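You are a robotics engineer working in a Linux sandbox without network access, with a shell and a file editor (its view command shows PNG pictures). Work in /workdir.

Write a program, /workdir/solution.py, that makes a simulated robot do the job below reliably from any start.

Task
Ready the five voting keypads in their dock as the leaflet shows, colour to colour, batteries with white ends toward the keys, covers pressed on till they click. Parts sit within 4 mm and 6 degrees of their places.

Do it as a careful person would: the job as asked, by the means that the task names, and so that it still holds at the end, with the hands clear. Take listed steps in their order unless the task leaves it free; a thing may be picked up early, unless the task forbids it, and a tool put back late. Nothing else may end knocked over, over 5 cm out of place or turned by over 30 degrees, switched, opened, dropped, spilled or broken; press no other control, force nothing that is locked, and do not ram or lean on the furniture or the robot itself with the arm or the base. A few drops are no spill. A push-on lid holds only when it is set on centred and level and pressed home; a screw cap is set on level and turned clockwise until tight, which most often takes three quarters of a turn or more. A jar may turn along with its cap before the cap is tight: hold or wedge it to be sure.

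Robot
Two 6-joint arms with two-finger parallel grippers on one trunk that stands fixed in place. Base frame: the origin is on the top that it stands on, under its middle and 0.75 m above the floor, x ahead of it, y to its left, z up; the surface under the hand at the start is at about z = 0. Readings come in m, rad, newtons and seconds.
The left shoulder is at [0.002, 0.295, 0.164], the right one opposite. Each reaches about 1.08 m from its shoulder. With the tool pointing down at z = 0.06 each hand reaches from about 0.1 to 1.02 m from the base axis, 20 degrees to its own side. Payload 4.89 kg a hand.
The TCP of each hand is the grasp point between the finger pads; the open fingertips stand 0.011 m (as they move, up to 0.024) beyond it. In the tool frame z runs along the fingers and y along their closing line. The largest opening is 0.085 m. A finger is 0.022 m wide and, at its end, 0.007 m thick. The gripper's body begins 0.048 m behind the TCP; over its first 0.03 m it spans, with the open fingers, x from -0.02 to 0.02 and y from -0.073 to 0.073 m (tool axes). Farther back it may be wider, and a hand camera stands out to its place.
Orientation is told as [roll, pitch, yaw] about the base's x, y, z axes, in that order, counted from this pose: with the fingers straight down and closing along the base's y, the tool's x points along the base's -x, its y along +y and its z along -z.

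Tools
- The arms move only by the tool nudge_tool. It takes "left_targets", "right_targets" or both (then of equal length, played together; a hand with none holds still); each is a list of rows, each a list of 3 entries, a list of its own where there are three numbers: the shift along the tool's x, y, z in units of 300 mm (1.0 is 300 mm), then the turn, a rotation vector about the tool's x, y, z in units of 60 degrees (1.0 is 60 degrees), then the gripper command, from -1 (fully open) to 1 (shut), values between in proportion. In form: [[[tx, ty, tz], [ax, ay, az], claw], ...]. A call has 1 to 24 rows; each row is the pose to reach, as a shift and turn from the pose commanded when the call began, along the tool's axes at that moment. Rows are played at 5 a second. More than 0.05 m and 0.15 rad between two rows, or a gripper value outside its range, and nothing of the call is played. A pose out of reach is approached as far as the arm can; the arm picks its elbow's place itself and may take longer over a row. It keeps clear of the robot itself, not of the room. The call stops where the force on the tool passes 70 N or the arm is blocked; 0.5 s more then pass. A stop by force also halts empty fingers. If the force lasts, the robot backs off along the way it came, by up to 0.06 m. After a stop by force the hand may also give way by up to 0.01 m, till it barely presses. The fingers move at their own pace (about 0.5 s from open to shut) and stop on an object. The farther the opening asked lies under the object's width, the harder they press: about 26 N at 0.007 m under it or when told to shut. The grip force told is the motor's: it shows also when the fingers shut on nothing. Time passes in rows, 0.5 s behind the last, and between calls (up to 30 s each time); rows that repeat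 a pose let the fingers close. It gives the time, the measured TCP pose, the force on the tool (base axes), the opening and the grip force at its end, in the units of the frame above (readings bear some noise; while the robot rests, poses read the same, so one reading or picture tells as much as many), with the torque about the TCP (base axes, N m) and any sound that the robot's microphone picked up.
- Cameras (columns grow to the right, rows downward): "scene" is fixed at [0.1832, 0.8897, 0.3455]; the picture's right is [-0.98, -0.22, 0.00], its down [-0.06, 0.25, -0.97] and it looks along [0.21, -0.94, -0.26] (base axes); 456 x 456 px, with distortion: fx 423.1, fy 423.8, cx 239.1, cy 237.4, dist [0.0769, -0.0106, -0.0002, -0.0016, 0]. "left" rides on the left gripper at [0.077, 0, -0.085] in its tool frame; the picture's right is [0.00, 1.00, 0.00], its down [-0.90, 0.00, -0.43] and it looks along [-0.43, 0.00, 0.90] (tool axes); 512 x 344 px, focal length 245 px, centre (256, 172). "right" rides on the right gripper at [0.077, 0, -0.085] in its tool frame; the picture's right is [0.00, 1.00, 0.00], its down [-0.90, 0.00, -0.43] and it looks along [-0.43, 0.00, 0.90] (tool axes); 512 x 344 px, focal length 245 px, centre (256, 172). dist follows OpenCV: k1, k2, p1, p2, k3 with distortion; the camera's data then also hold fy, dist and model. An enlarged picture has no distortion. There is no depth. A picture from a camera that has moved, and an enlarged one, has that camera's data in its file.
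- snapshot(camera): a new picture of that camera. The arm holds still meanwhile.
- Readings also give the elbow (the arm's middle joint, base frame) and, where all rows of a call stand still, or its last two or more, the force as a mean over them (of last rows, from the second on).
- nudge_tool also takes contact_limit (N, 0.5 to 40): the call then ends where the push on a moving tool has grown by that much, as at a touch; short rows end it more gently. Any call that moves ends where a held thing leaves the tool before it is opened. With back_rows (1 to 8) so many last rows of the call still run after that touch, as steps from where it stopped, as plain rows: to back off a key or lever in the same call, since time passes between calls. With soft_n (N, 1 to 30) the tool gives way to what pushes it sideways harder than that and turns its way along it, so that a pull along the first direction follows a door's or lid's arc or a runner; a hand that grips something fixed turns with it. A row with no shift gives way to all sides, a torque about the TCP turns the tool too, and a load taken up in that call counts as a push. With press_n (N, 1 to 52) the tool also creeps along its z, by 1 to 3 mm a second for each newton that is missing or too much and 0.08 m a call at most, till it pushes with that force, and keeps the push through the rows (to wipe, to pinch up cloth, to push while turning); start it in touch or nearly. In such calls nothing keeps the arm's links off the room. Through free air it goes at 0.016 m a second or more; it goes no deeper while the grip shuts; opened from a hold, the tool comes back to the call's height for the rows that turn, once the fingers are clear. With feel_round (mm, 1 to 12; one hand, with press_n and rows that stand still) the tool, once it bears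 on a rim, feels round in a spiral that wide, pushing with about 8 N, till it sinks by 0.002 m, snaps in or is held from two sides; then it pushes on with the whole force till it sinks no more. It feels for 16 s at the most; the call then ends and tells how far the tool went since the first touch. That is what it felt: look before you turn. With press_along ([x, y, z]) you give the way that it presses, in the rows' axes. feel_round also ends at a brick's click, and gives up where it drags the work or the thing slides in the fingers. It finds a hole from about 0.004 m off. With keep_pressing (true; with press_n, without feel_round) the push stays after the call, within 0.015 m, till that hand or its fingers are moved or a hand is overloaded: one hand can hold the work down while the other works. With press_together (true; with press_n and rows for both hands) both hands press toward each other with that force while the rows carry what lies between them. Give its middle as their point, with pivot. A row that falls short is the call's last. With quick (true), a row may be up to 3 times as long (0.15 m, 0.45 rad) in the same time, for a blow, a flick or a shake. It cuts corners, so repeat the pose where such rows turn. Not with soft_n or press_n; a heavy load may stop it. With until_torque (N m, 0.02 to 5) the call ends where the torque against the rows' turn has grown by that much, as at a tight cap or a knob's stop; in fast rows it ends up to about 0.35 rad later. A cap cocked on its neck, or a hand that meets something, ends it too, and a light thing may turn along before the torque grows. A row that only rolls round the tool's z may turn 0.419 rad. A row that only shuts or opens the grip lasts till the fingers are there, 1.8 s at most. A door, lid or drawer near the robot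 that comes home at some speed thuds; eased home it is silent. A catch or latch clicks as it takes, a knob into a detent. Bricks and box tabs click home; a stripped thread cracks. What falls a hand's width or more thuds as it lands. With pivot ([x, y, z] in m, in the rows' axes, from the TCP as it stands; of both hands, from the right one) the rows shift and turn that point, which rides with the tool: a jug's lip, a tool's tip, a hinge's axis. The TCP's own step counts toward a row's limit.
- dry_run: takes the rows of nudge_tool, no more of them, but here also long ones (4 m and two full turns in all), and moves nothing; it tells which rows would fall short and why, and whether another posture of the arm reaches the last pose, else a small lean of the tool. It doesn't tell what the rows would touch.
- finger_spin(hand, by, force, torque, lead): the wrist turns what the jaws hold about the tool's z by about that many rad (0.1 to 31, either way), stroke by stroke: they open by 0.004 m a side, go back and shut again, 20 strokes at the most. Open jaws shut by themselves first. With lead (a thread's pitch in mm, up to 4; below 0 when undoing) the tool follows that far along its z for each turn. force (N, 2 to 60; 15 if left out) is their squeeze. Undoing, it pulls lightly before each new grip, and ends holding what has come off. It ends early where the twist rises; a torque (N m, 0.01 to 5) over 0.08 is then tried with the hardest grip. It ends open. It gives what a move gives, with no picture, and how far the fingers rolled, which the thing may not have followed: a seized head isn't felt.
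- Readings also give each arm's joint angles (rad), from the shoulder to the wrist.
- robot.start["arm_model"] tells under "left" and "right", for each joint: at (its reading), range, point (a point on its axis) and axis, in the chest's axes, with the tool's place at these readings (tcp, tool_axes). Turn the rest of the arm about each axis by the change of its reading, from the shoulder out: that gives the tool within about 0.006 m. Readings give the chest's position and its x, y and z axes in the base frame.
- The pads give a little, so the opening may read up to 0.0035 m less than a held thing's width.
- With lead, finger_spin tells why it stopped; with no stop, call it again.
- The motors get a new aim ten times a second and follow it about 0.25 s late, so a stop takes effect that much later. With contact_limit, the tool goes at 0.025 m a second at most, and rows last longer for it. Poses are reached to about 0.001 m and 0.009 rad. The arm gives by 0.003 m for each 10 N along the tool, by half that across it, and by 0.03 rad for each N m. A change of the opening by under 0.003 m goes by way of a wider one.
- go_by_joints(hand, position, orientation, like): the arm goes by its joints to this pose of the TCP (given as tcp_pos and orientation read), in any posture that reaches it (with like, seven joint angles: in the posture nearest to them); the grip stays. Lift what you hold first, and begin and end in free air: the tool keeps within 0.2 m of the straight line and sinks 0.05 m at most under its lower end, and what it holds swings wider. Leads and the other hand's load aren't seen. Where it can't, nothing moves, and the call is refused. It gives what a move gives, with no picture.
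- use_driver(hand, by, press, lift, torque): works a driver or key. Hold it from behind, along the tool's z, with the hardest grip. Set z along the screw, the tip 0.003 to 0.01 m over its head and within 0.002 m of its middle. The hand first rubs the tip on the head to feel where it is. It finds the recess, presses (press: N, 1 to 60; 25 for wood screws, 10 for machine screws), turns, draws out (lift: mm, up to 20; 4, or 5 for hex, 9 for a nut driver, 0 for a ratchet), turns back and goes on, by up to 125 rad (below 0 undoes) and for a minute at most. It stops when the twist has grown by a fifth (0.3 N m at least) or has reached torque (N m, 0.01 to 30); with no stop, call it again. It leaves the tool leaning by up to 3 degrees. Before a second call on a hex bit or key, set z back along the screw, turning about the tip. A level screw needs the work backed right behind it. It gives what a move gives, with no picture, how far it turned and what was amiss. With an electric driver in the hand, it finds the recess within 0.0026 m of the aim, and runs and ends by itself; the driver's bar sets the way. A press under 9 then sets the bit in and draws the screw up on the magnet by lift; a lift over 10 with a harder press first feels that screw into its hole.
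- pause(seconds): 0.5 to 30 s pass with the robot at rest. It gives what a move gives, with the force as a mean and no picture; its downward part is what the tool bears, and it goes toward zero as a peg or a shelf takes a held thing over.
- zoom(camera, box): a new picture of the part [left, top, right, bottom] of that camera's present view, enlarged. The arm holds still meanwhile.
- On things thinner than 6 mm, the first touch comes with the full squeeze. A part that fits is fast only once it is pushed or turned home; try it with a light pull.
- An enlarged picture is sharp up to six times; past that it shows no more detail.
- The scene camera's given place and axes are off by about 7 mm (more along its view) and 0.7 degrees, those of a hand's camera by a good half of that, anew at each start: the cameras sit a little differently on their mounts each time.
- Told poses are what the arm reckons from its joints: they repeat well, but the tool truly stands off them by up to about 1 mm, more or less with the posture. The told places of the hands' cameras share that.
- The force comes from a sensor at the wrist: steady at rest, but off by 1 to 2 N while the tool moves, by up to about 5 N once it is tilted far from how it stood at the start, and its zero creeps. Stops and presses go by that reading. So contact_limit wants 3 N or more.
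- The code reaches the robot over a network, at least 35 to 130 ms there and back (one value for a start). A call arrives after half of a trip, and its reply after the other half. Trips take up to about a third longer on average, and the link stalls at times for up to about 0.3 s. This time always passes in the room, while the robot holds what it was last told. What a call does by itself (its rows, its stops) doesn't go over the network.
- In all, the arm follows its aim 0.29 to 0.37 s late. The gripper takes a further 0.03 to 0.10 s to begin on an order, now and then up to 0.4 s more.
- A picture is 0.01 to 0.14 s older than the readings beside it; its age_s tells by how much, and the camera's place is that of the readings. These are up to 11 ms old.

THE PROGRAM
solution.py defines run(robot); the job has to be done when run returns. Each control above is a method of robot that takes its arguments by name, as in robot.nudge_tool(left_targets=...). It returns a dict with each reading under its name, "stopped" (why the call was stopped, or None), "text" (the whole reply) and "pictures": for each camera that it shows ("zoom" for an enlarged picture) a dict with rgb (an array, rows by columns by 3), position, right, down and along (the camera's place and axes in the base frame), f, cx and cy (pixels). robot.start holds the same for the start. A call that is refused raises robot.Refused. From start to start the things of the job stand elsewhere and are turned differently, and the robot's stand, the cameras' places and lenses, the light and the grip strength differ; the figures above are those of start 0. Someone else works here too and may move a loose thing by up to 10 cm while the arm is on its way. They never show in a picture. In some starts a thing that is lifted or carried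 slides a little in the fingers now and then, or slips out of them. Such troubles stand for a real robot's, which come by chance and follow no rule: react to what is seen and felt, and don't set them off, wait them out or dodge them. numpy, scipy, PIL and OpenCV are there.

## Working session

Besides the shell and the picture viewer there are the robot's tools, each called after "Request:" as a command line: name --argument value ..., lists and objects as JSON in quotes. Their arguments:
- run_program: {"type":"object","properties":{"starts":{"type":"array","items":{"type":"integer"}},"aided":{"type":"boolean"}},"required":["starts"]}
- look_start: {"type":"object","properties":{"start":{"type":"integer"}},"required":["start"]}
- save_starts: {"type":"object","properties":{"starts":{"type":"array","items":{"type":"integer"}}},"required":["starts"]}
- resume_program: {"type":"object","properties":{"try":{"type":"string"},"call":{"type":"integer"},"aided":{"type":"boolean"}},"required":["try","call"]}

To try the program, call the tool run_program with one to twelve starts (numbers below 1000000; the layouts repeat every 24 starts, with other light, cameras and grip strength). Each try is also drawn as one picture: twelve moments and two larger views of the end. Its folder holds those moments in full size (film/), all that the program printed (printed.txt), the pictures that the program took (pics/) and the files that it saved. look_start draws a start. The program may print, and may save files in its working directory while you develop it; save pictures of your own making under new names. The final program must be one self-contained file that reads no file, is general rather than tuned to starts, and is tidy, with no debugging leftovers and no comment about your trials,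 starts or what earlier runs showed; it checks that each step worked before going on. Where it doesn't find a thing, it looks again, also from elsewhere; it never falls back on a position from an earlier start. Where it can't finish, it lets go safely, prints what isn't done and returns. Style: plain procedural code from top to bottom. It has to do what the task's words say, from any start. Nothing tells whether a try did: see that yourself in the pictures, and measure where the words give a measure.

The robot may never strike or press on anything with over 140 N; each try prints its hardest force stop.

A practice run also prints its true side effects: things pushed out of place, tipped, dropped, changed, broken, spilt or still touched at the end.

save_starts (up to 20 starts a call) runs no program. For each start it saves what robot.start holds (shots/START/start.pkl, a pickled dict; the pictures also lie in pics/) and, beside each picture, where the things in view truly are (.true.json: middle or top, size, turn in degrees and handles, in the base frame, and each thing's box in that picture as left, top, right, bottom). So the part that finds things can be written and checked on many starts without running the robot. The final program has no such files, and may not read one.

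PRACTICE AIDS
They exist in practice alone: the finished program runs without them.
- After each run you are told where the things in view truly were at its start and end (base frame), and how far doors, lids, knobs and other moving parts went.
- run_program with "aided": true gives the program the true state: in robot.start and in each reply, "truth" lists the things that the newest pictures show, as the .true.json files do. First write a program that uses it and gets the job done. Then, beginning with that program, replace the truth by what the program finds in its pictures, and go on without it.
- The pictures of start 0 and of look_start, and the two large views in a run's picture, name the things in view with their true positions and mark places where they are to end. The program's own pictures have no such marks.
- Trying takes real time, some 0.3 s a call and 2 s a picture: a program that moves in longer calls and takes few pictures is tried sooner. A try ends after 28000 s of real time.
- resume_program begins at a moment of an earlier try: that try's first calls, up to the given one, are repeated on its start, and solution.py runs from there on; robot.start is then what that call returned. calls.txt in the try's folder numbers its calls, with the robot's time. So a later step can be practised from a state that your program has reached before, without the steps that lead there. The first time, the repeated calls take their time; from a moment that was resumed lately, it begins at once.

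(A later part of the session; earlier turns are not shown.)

View /workdir/tmp/a.png

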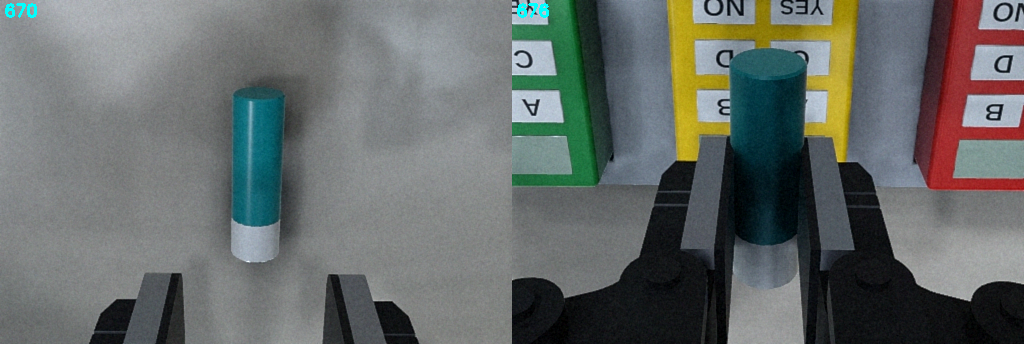

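```bash
cd /workdir && cat mk.sh && wc -l src/*.py && cat src/a_head.py src/b_geom.py
```

```text
#!/bin/sh
# mk.sh [dev files...] : builds solution.py
cd /workdir; cat src/[a-z]_*.py "$@" > solution.py; python3 -m py_compile solution.py && rm -rf __pycache__
   33 src/a_head.py
   56 src/b_geom.py
  376 src/c_vision.py
  343 src/d_arms.py
  240 src/e_survey.py
  174 src/f_pick.py
  139 src/g_place.py
   78 src/z_run.py
 1439 total
"""Ready five voting keypads in their dock: keypads, then batteries, then covers.

Lengths are in metres, angles in radians, poses are 4 x 4 matrices in the base frame.
A part's frame has its origin under its middle, x along its length and z up; x points
to a keypad's display, to a battery's white end, and from the dock's tags to its far side.
"""
from itertools import product
from types import SimpleNamespace

import cv2
import numpy as np
from scipy.optimize import least_squares, linprog
from scipy.spatial.transform import Rotation

MM = 0.001

# ---------------------------------------------------------------- the things

COLOURS = ("red", "yellow", "green", "blue", "orange")
# Middle of the hue, its half range (degrees), and the saturations at which blobs are cut out.
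HUES = {"red": (-2, 13, (0.6, 0.45, 0.3)), "orange": (22, 10, (0.65, 0.52, 0.4)),
        "yellow": (51, 10, (0.72, 0.58, 0.44)), "green": (135, 28, (0.5, 0.35, 0.22)),
        "blue": (224, 15, (0.6, 0.45, 0.33)), "teal": (181, 13, (0.58, 0.42, 0.3))}
SIZE = {"keypad": np.array([136, 50, 26]) * MM, "cover": np.array([64, 50, 10.3]) * MM,
        "battery": np.array([50, 14, 14]) * MM, "dock": np.array([170, 370, 18]) * MM}
BAY_Y = {colour: (2 - i) * 74 * MM for i, colour in enumerate(COLOURS)}
TAG_X, BAY_X, BAY_FLOOR = -73.9 * MM, 6.8 * MM, 8 * MM
WELL_X, WELL_FLOOR, SLOT_Y = -34 * MM, 4.5 * MM, 9.4 * MM
SHOULDER_Z, NECK_Z = 15.5 * MM, 19.7 * MM
WHITE_FROM, BATTERY_R = 11.7 * MM, 7 * MM
BOARD_Z = 8 * MM
BOARDS = (((0.354, 0.23), 3 * MM), ((0.354, 0.162), 0))  # size, and the height of the pegs on it
SURE = {"keypad": 0.75, "cover": 0.72, "battery": 0.72}  # share of edge points that a right fit explains


# ---------------------------------------------------------------- geometry

def frame(position=(0, 0, 0), turn=(0, 0, 0)):
    """A pose from a position and a rotation vector."""
    pose = np.eye(4)
    pose[:3, :3] = Rotation.from_rotvec(turn).as_matrix()
    pose[:3, 3] = position
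    return pose


def level(x, y, z, yaw):
    return frame((x, y, z), (0, 0, yaw))


def carry(pose, points):
    return np.asarray(points) @ pose[:3, :3].T + pose[:3, 3]


def raised(pose, height):
    return frame((0, 0, height)) @ pose


def yaw_of(pose):
    return np.arctan2(pose[1, 0], pose[0, 0])


def turn_of(pose):
    return Rotation.from_matrix(pose[:3, :3]).as_rotvec()


def offset(a, b):
    """Shift and rotation vector that lead from pose a to pose b, in the axes of a."""
    between = np.linalg.inv(a) @ b
    return np.r_[between[:3, 3], turn_of(between)]


def shifted(pose, step):
    return pose @ frame(step[:3], step[3:])


def wrap(angle):
    return (angle + np.pi) % (2 * np.pi) - np.pi


def box_corners(x0, x1, half_y, z0, z1):
    return np.array([(x, y, z) for x in (x0, x1) for y in (-half_y, half_y) for z in (z0, z1)])


def corners(kind):
    length, width, height = SIZE[kind]
    if kind == "keypad":
        return np.vstack([box_corners(0, length / 2, width / 2, 0, height),
                          box_corners(-length / 2, 0, width / 2, 0, SHOULDER_Z)])
    return box_corners(-length / 2, length / 2, width / 2, 0, height)
```

```bash
cd /workdir && cat src/c_vision.py
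```

```text
# ---------------------------------------------------------------- pictures

def make_view(picture, pose):
    """A picture with its camera's pose (x right, y down, z ahead) and its colour planes."""
    rgb = cv2.GaussianBlur(picture["rgb"].astype(np.float32), (0, 0), 0.7)
    hue, saturation, value = cv2.split(cv2.cvtColor(cv2.GaussianBlur(rgb, (0, 0), 0.8), cv2.COLOR_RGB2HSV))
    return SimpleNamespace(rgb=rgb, hue=hue, saturation=saturation, value=value, pose=pose, f=picture["f"],
                           centre=np.array([picture["cx"], picture["cy"]]) - 0.5, planes={},
                           hidden=np.zeros(hue.shape, np.uint8))


def project(view, points):
    local = (np.asarray(points) - view.pose[:3, 3]) @ view.pose[:3, :3]
    return local[..., :2] / np.maximum(local[..., 2:], MM) * view.f + view.centre


def on_plane(view, pixels, z):
    rays = np.c_[(pixels - view.centre) / view.f, np.ones(len(pixels))] @ view.pose[:3, :3].T
    return view.pose[:3, 3] + rays * (z - view.pose[2, 3]) / np.minimum(rays[:, 2:], -0.05)


def pixel_size(view, point):
    return np.linalg.norm(point - view.pose[:3, 3]) / view.f


def in_sight(view, pixels, margin=2):
    rows, columns = view.hue.shape
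    u, v = np.round(pixels).astype(int).T
    inside = (u >= margin) & (u < columns - margin) & (v >= margin) & (v < rows - margin)
    return inside & (view.hidden[np.clip(v, 0, rows - 1), np.clip(u, 0, columns - 1)] == 0)


def hide(view, points):
    """Mark the outline of these points as covered."""
    outline = np.clip(project(view, points), -5000, 5000).astype(np.int32)
    cv2.fillConvexPoly(view.hidden, cv2.convexHull(outline), 1)


def plane(view, name):
    """How white each pixel is, or how much it has of the named colour."""
    if name not in view.planes:
        if name == "white":
            view.planes[name] = view.rgb.min(axis=2)
        else:
            tint = cv2.cvtColor(np.float32([[[HUES[name][0] % 360, 1, 1]]]), cv2.COLOR_HSV2RGB)[0, 0]
            tint -= tint.mean()
            view.planes[name] = view.rgb @ (tint / np.linalg.norm(tint))
    return view.planes[name]


def sample(image, pixels):
    pixels = np.float32(pixels).reshape(-1, pixels.shape[-2], 2)
    return cv2.remap(image, pixels, None, cv2.INTER_CUBIC, borderMode=cv2.BORDER_REPLICATE)


def colour_mask(view, colour, saturation):
    middle, spread, _ = HUES[colour]
    return ((abs((view.hue - middle + 180) % 360 - 180) < spread) & (view.saturation > saturation)
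            & (view.value * view.saturation > 9))


def patch_pixels(view, pose, x0, x1, y0, y1, z):
    """Where a grid on a flat patch of a part shows in the picture."""
    grid = [(x, y, z) for x in np.linspace(x0, x1, 9) for y in np.linspace(y0, y1, 7)]
    return project(view, carry(pose, grid))


def patch_values(view, image, pose, *patch):
    pixels = patch_pixels(view, pose, *patch)
    u, v = np.round(pixels[in_sight(view, pixels)]).astype(int).T
    return image[v, u] if len(u) else np.zeros(1)


# ---------------------------------------------------------------- fitting outlines to edges

def rectangle(shade, x0, x1, y0, y1, z, sides="xXyY", hole=False):
    """Points on a rectangle's sides (given in mm), their tangents, and the way into the shade."""
    ends = {"x": ((x0, y0), (x0, y1), (1, 0)), "X": ((x1, y0), (x1, y1), (-1, 0)),
            "y": ((x0, y0), (x1, y0), (0, 1)), "Y": ((x0, y1), (x1, y1), (0, -1))}
    rows = []
    for start, end, inward in (np.array(ends[side], float) for side in sides):
        length = np.linalg.norm(end - start)
        tangent = (end - start) / length
        for along in np.linspace(2.2, length - 2.2, int(np.clip(length / 3, 3, 16))):
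            rows.append([*(start + tangent * along) * MM, z * MM, *tangent, 0, *(-inward if hole else inward), 0])
    return shade, np.array(rows)


def dock_edges():
    return [rectangle(colour, TAG_X / MM - 7.35, TAG_X / MM + 7.35, y / MM - 25, y / MM + 25, 18.2)
            for colour, y in BAY_Y.items()]


def bay_edges():
    return [rectangle("white", BAY_X / MM - 69, BAY_X / MM + 69, y / MM - 25.9, y / MM + 25.9, 18, hole=True)
            for y in BAY_Y.values()]


def keypad_edges(colour):
    keys = [rectangle("white", x, x + 10.15, y, y + 16.1, 27) for x in (5.75, 20.27, 34.8) for y in (-18.05, 1.95)]
    return keys + [rectangle("white", 49.2, 62.5, -18.15, 18.15, 26.55),
                   rectangle(colour, 0, 67.7, -24.7, 24.7, 25, "XyY"),
                   rectangle(colour, -60, -8.25, -17.05, 17.05, 19.1, hole=True),
                   rectangle(colour, -67.9, 0, -24.9, 24.9, 14.35, "xyY")]


def cover_edges(colour, eye):
    """The top face, and the foot of each side that shows from eye, a point in the cover's frame."""
    facing = [side for side, out in zip("xXyY", np.outer(eye[:2] / SIZE["cover"][:2], (-1, 1)).flat) if out > 0.5]
    return [rectangle(colour, -31.8, 31.8, -24.8, 24.8, z, sides) for z, sides in ((10.3, "xXyY"), (0.2, facing)) if sides]


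def battery_edges(eye):
    """The teal sleeve's outline as it shows from eye, a point in the battery's frame."""
    axis = np.array([0, 0, BATTERY_R])
    sight = (eye - axis)[1:]
    facing, half = np.arctan2(sight[1], sight[0]), np.arccos(BATTERY_R / np.linalg.norm(sight))
    rows = []
    for angle in (facing - half, facing + half):
        out = np.array([0, np.cos(angle), np.sin(angle)])
        rows += [[*(axis + out * BATTERY_R + (x, 0, 0)), 1, 0, 0, *-out] for x in np.linspace(-22, 9.5, 14) * MM]
    foot = facing + (np.pi if eye[0] < -25 * MM else 0)
    for x, radius, middle, inward in ((WHITE_FROM, BATTERY_R, facing, -1), (-24.8 * MM, 6.6 * MM, foot, 1)):
        for angle in middle + np.linspace(-0.8, 0.8, 10):
            out = np.array([0, np.cos(angle), np.sin(angle)])
            rows.append([*(axis + out * radius + (x, 0, 0)), 0, -out[2], out[1], inward, 0, 0])
    return [("teal", np.array(rows))]


def edges_of(kind, colour, view, pose):
    eye = carry(np.linalg.inv(pose), view.pose[:3, 3])
    if kind == "battery":
        return battery_edges(eye)
    if kind == "keypad":
        return keypad_edges(colour)
    if kind == "cover":
        return cover_edges(colour, eye)
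    return dock_edges() + (bay_edges() if kind == "empty dock" else [])


def match_edges(view, pose, edges, reach):
    """Seek each edge point up to reach from where the pose puts it.

    Returns the points that were found, their pixels, their normals, and how many were in sight.
    """
    radius = max(reach / pixel_size(view, pose[:3, 3]), 1.8)
    steps = np.arange(-radius - 1.5, radius + 1.6, 0.5)
    found, looked = [np.zeros((0, 7))], 0
    for shade, rows in edges:
        points = rows[:, :3]
        pixels = project(view, carry(pose, points))
        tangent = project(view, carry(pose, points + rows[:, 3:6] * 0.1 * MM)) - pixels
        inward = project(view, carry(pose, points + rows[:, 6:9] * 0.1 * MM)) - pixels
        tangent /= np.linalg.norm(tangent, axis=1, keepdims=True) + 1e-12
        normal = tangent[:, ::-1] * (1, -1)
        normal *= np.where((normal * inward).sum(axis=1, keepdims=True) < 0, -1, 1)
        line = pixels[:, None] + normal[:, None] * steps[:, None]
        profile = np.mean([sample(plane(view, shade), line + tangent[:, None] * k) for k in (-1.5, 0, 1.5)], axis=0)
        rise, at = profile[:, 2:] - profile[:, :-2], steps[1:-1]
        peaks = (rise[:, 1:-1] >= rise[:, :-2]) & (rise[:, 1:-1] > rise[:, 2:])
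        score = np.where(peaks, rise[:, 1:-1], 0) * np.exp(-0.5 * (at[1:-1] / radius) ** 2)
        best, each = score.argmax(axis=1) + 1, np.arange(len(points))
        before, peak, after = (rise[each, best + k] for k in (-1, 0, 1))
        place = at[best] + 0.25 * (before - after) / np.minimum(before - 2 * peak + after, -1e-6)
        seen = in_sight(view, pixels, 4)
        good = seen & (score.max(axis=1) > 1.2)
        found.append(np.c_[points, pixels + normal * place[:, None], normal][good])
        looked += seen.sum()
    found = np.vstack(found)
    return found[:, :3], found[:, 3:5], found[:, 5:], looked


def edge_gaps(view, pose, match):
    """How far each found edge lies from the model's, in pixels."""
    points, pixels, normals, _ = match
    return ((project(view, carry(pose, points)) - pixels) * normals).sum(axis=1)


def robust_gaps(views, pose, matches, scales):
    """All gaps in units of their scale, with the wide ones toned down."""
    gaps = np.concatenate([edge_gaps(view, pose, match) / scale for view, match, scale in zip(views, matches, scales)])
    return np.sign(gaps) * np.sqrt(np.log1p(gaps ** 2))


def agreement(view, pose, match):
    """The share of the edge points in sight that lie on an edge of the picture."""
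    near = max(0.35 * MM / pixel_size(view, pose[:3, 3]), 0.8)
    return (abs(edge_gaps(view, pose, match)) < near).sum() / max(match[3], 25)


def fit_pose(views, kind, colour, guess, slack, reach=3 * MM):
    """Refine a thing's pose on the edges in views; returns it with its worst agreement.

    slack tells how far the guess may be off, along and about the thing's own axes.
    """
    pivot = guess @ frame((0, 0, SIZE[kind.split()[-1]][2] / 2))
    back = np.linalg.inv(pivot) @ guess
    slack, step, pose = np.asarray(slack), np.zeros(6), guess
    for share in (1, 0.7, 0.4, 0.25, 0.15):
        matches = [match_edges(view, pose, edges_of(kind, colour, view, pose), reach * share) for view in views]
        scales = [max(0.25 * reach * share / pixel_size(view, pose[:3, 3]), 0.5) for view in views]

        def misfit(trial):
            return np.r_[robust_gaps(views, shifted(pivot, trial * slack) @ back, matches, scales), trial]

        step = least_squares(misfit, step, method="lm", max_nfev=120).x
        pose = shifted(pivot, step * slack) @ back
    return pose, min(agreement(view, pose, match) for view, match in zip(views, matches))


# ---------------------------------------------------------------- finding things

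def blobs(view, colour):
    """Outlines of the patches of a colour that lie wholly in sight, from bold to pale cuts."""
    for saturation in HUES[colour][2]:
        mask = colour_mask(view, colour, saturation).astype(np.uint8)
        mask = cv2.morphologyEx(mask, cv2.MORPH_CLOSE, np.ones((3, 3), np.uint8))
        mask = cv2.morphologyEx(mask, cv2.MORPH_OPEN, np.ones((3, 3), np.uint8))
        for contour in cv2.findContours(mask, cv2.RETR_EXTERNAL, cv2.CHAIN_APPROX_NONE)[0]:
            if len(contour) > 30 and in_sight(view, contour[:, 0], 1).mean() > 0.97:
                yield cv2.convexHull(contour)[:, 0].astype(float)


def ground_rectangle(view, outline, z):
    """Middle, length, width and heading of the rectangle round an outline laid onto height z."""
    middle, (length, width), degrees = cv2.minAreaRect(np.float32(on_plane(view, outline, z)[:, :2]))
    if length < width:
        length, width, degrees = width, length, degrees + 90
    return np.array(middle), length, width, np.radians(degrees)


def fit_outline(view, outline, points, guess):
    """Slide and turn a solid until its silhouette matches an outline; returns pose and misfit."""
    angles = np.linspace(0, 2 * np.pi, 24, endpoint=False)
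    ways = np.array([np.cos(angles), np.sin(angles)])
    extent = (outline @ ways).max(axis=0) + 0.5
    scale = pixel_size(view, guess[:3, 3]) / MM

    def pose_at(step):
        return guess @ level(*step[:3] * MM, step[3] / 50)

    def misfit(step):
        return np.r_[((project(view, carry(pose_at(step), points)) @ ways).max(axis=0) - extent) * scale, step[2] / 3]

    best = least_squares(misfit, np.zeros(4), method="lm", max_nfev=60)
    return pose_at(best.x), np.sqrt(np.mean(best.fun ** 2)) * MM


def whiteness(view, pose, *patch):
    return np.mean(patch_values(view, plane(view, "white"), pose, *np.array(patch) * MM))


def guess_battery(view, outline):
    middle, length, width, yaw = ground_rectangle(view, outline, 0.011)
    if not (0.029 < length < 0.052 and 0.009 < width < 0.021):
        return []
    return [level(*middle, 0.004, yaw + flip) @ frame((6.6 * MM, 0, 0)) for flip in (0, np.pi)]


def guess_box(view, outline):
    """Kind and rough pose of a keypad or cover with this outline, if it is one."""
    middle, length, width, yaw = ground_rectangle(view, outline, 0.015)
    if 0.115 < length < 0.18 and 0.04 < width < 0.09:
        poses = [level(*middle, 0.003, yaw + flip) for flip in (0, np.pi)]
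        kind, poses = "keypad", [max(poses, key=lambda pose: whiteness(view, pose, 10, 60, -15, 15, 26))]
    elif 0.052 < length < 0.09 and 0.04 < width < 0.075:
        kind, poses = "cover", [level(*middle, 0.003, yaw + flip) for flip in (0, np.pi / 2)]
    else:
        return None, None
    pose, misfit = min((fit_outline(view, outline, corners(kind), pose) for pose in poses), key=lambda fit: fit[1])
    return (kind, pose) if misfit < 3.5 * MM else (None, None)


def white_end_shows(view, pose):
    """How much more the +x end of a battery looks like a white cap than the ground behind it."""
    white = plane(view, "white")

    def capped(middle):
        cap, left, right = (np.median(patch_values(view, white, pose, *np.array([middle - 3, middle + 3, *rest]) * MM))
                            for rest in ((-2.5, 2.5, 13.5), (8, 9.5, 7), (-9.5, -8, 7)))
        return (2 * cap - min(left, right)) / (np.median(white) + 10)

    return capped(17.5) - capped(-31)


def resting(kind, pose):
    """How a thing at this place lies on what is under it, and whether it straddles an edge."""
    flat = level(*carry(pose, (0, 0, SIZE[kind][2] / 2))[:2], 0, yaw_of(pose))
    half_x, half_y, height = SIZE[kind] / (2, 2, 1)
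    across = [0] if kind == "battery" else np.linspace(-half_y, half_y, 13)
    base = np.array([(x, y, 0) for x in np.linspace(-half_x, half_x, 33) for y in across])
    prisms = supports()
    ground = np.where(level_gaps(carry(flat, base), prisms) < 0, prisms[:, 6:], 0).max(axis=0)
    if np.ptp(ground) == 0:
        return raised(flat, ground[0]), False
    weight_x = 8 * MM if kind == "keypad" else 0
    slopes = (-0.35, 0.35), (0, 0) if kind == "battery" else (-0.35, 0.35)
    z, rise_x, rise_y = linprog((1, weight_x, 0), -np.c_[np.ones(len(base)), base[:, :2]], -ground,
                                bounds=((0, None), *slopes)).x
    return flat @ frame((0, 0, z + height / 2), (rise_y, -rise_x, 0)) @ frame((0, 0, -height / 2)), True


def fit_lying(view, kind, colour, pose):
    """Fit a loose thing to a view, taking its height and slope from what it lies on."""
    for reach in (4 * MM, 2 * MM):
        middle = carry(pose, (0, 0, SIZE[kind][2] / 2))
        pose, straddles = resting(kind, pose)
        sight = middle - view.pose[:3, 3]
        pose[:2, 3] += sight[:2] / sight[2] * (pose[2, 3] + SIZE[kind][2] / 2 - middle[2])
        rise, slope = (1.2 * MM, 0.05) if straddles else (0.5 * MM, 0.015)
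        slack = (4 * MM, 4 * MM, 1e-4, 1e-4, slope, 0.15) if kind == "battery" else (4 * MM, 4 * MM, rise, slope, slope, 0.1)
        pose, quality = fit_pose([view], kind, colour, pose, slack, reach)
    return SimpleNamespace(kind=kind, colour=colour, pose=pose, quality=quality, seated=False)


def things_in(view):
    """All keypads, covers and batteries that lie wholly in the view."""
    things = []
    for colour in HUES:
        for outline in blobs(view, colour):
            if any(thing.colour == colour and thing.quality > 0.7 and cv2.pointPolygonTest(
                    np.float32(outline), project(view, thing.pose[:3, 3]).tolist(), True) > -3 for thing in things):
                continue
            if colour == "teal":
                kind, poses = "battery", guess_battery(view, outline)
                pose = max(poses, key=lambda pose: white_end_shows(view, pose), default=None)
            else:
                kind, pose = guess_box(view, outline)
            if pose is not None:
                things.append(fit_lying(view, kind, colour, pose))
    return distinct([thing for thing in things if thing.quality > 0.5])


def overlap(a, b):
    """Whether two sightings of one colour take up the same place."""
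    apart = 0.013 if a.kind == "battery" else 0.05
    return a.colour == b.colour and np.linalg.norm(a.pose[:2, 3] - b.pose[:2, 3]) < apart


def distinct(things):
    """Of several sightings of one thing, keep the best. Half a keypad can pass for a cover."""
    kept = []
    for thing in sorted(things, key=lambda thing: (thing.kind != "keypad", -thing.quality)):
        if not any(overlap(thing, other) or (thing.kind != "battery" and name_of(thing) == name_of(other))
                   for other in kept):
            kept.append(thing)
    return kept


def name_of(thing):
    return "battery" if thing.kind == "battery" else f"{thing.colour} {thing.kind}"


def dock_in(views):
    """The dock's rough pose from the row of its colour tags, or None."""
    tags = []
    for view in views:
        for colour in COLOURS:
            for outline in blobs(view, colour):
                middle, length, width, yaw = ground_rectangle(view, outline, SIZE["dock"][2])
                if 0.042 < length < 0.058 and 0.007 < width < 0.021:
                    tags.append((colour, middle, yaw))
    best, best_count = None, 2
    for first, second in ((a, b) for a in tags for b in tags if BAY_Y[a[0]] > BAY_Y[b[0]]):
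        across = first[1] - second[1]
        if abs(np.linalg.norm(across) - BAY_Y[first[0]] + BAY_Y[second[0]]) > 0.01:
            continue
        pose = level(*first[1], 0, np.arctan2(-across[0], across[1])) @ frame((-TAG_X, -BAY_Y[first[0]], 0))
        count = len({colour for colour, middle, yaw in tags if abs(np.cos(yaw - yaw_of(pose))) < 0.25
                     and np.linalg.norm(carry(pose, (TAG_X, BAY_Y[colour], 0))[:2] - middle) < 0.009})
        count += np.linalg.norm(across) * (count > 2)
        if count > best_count:
            best, best_count = pose, count
    return best
```

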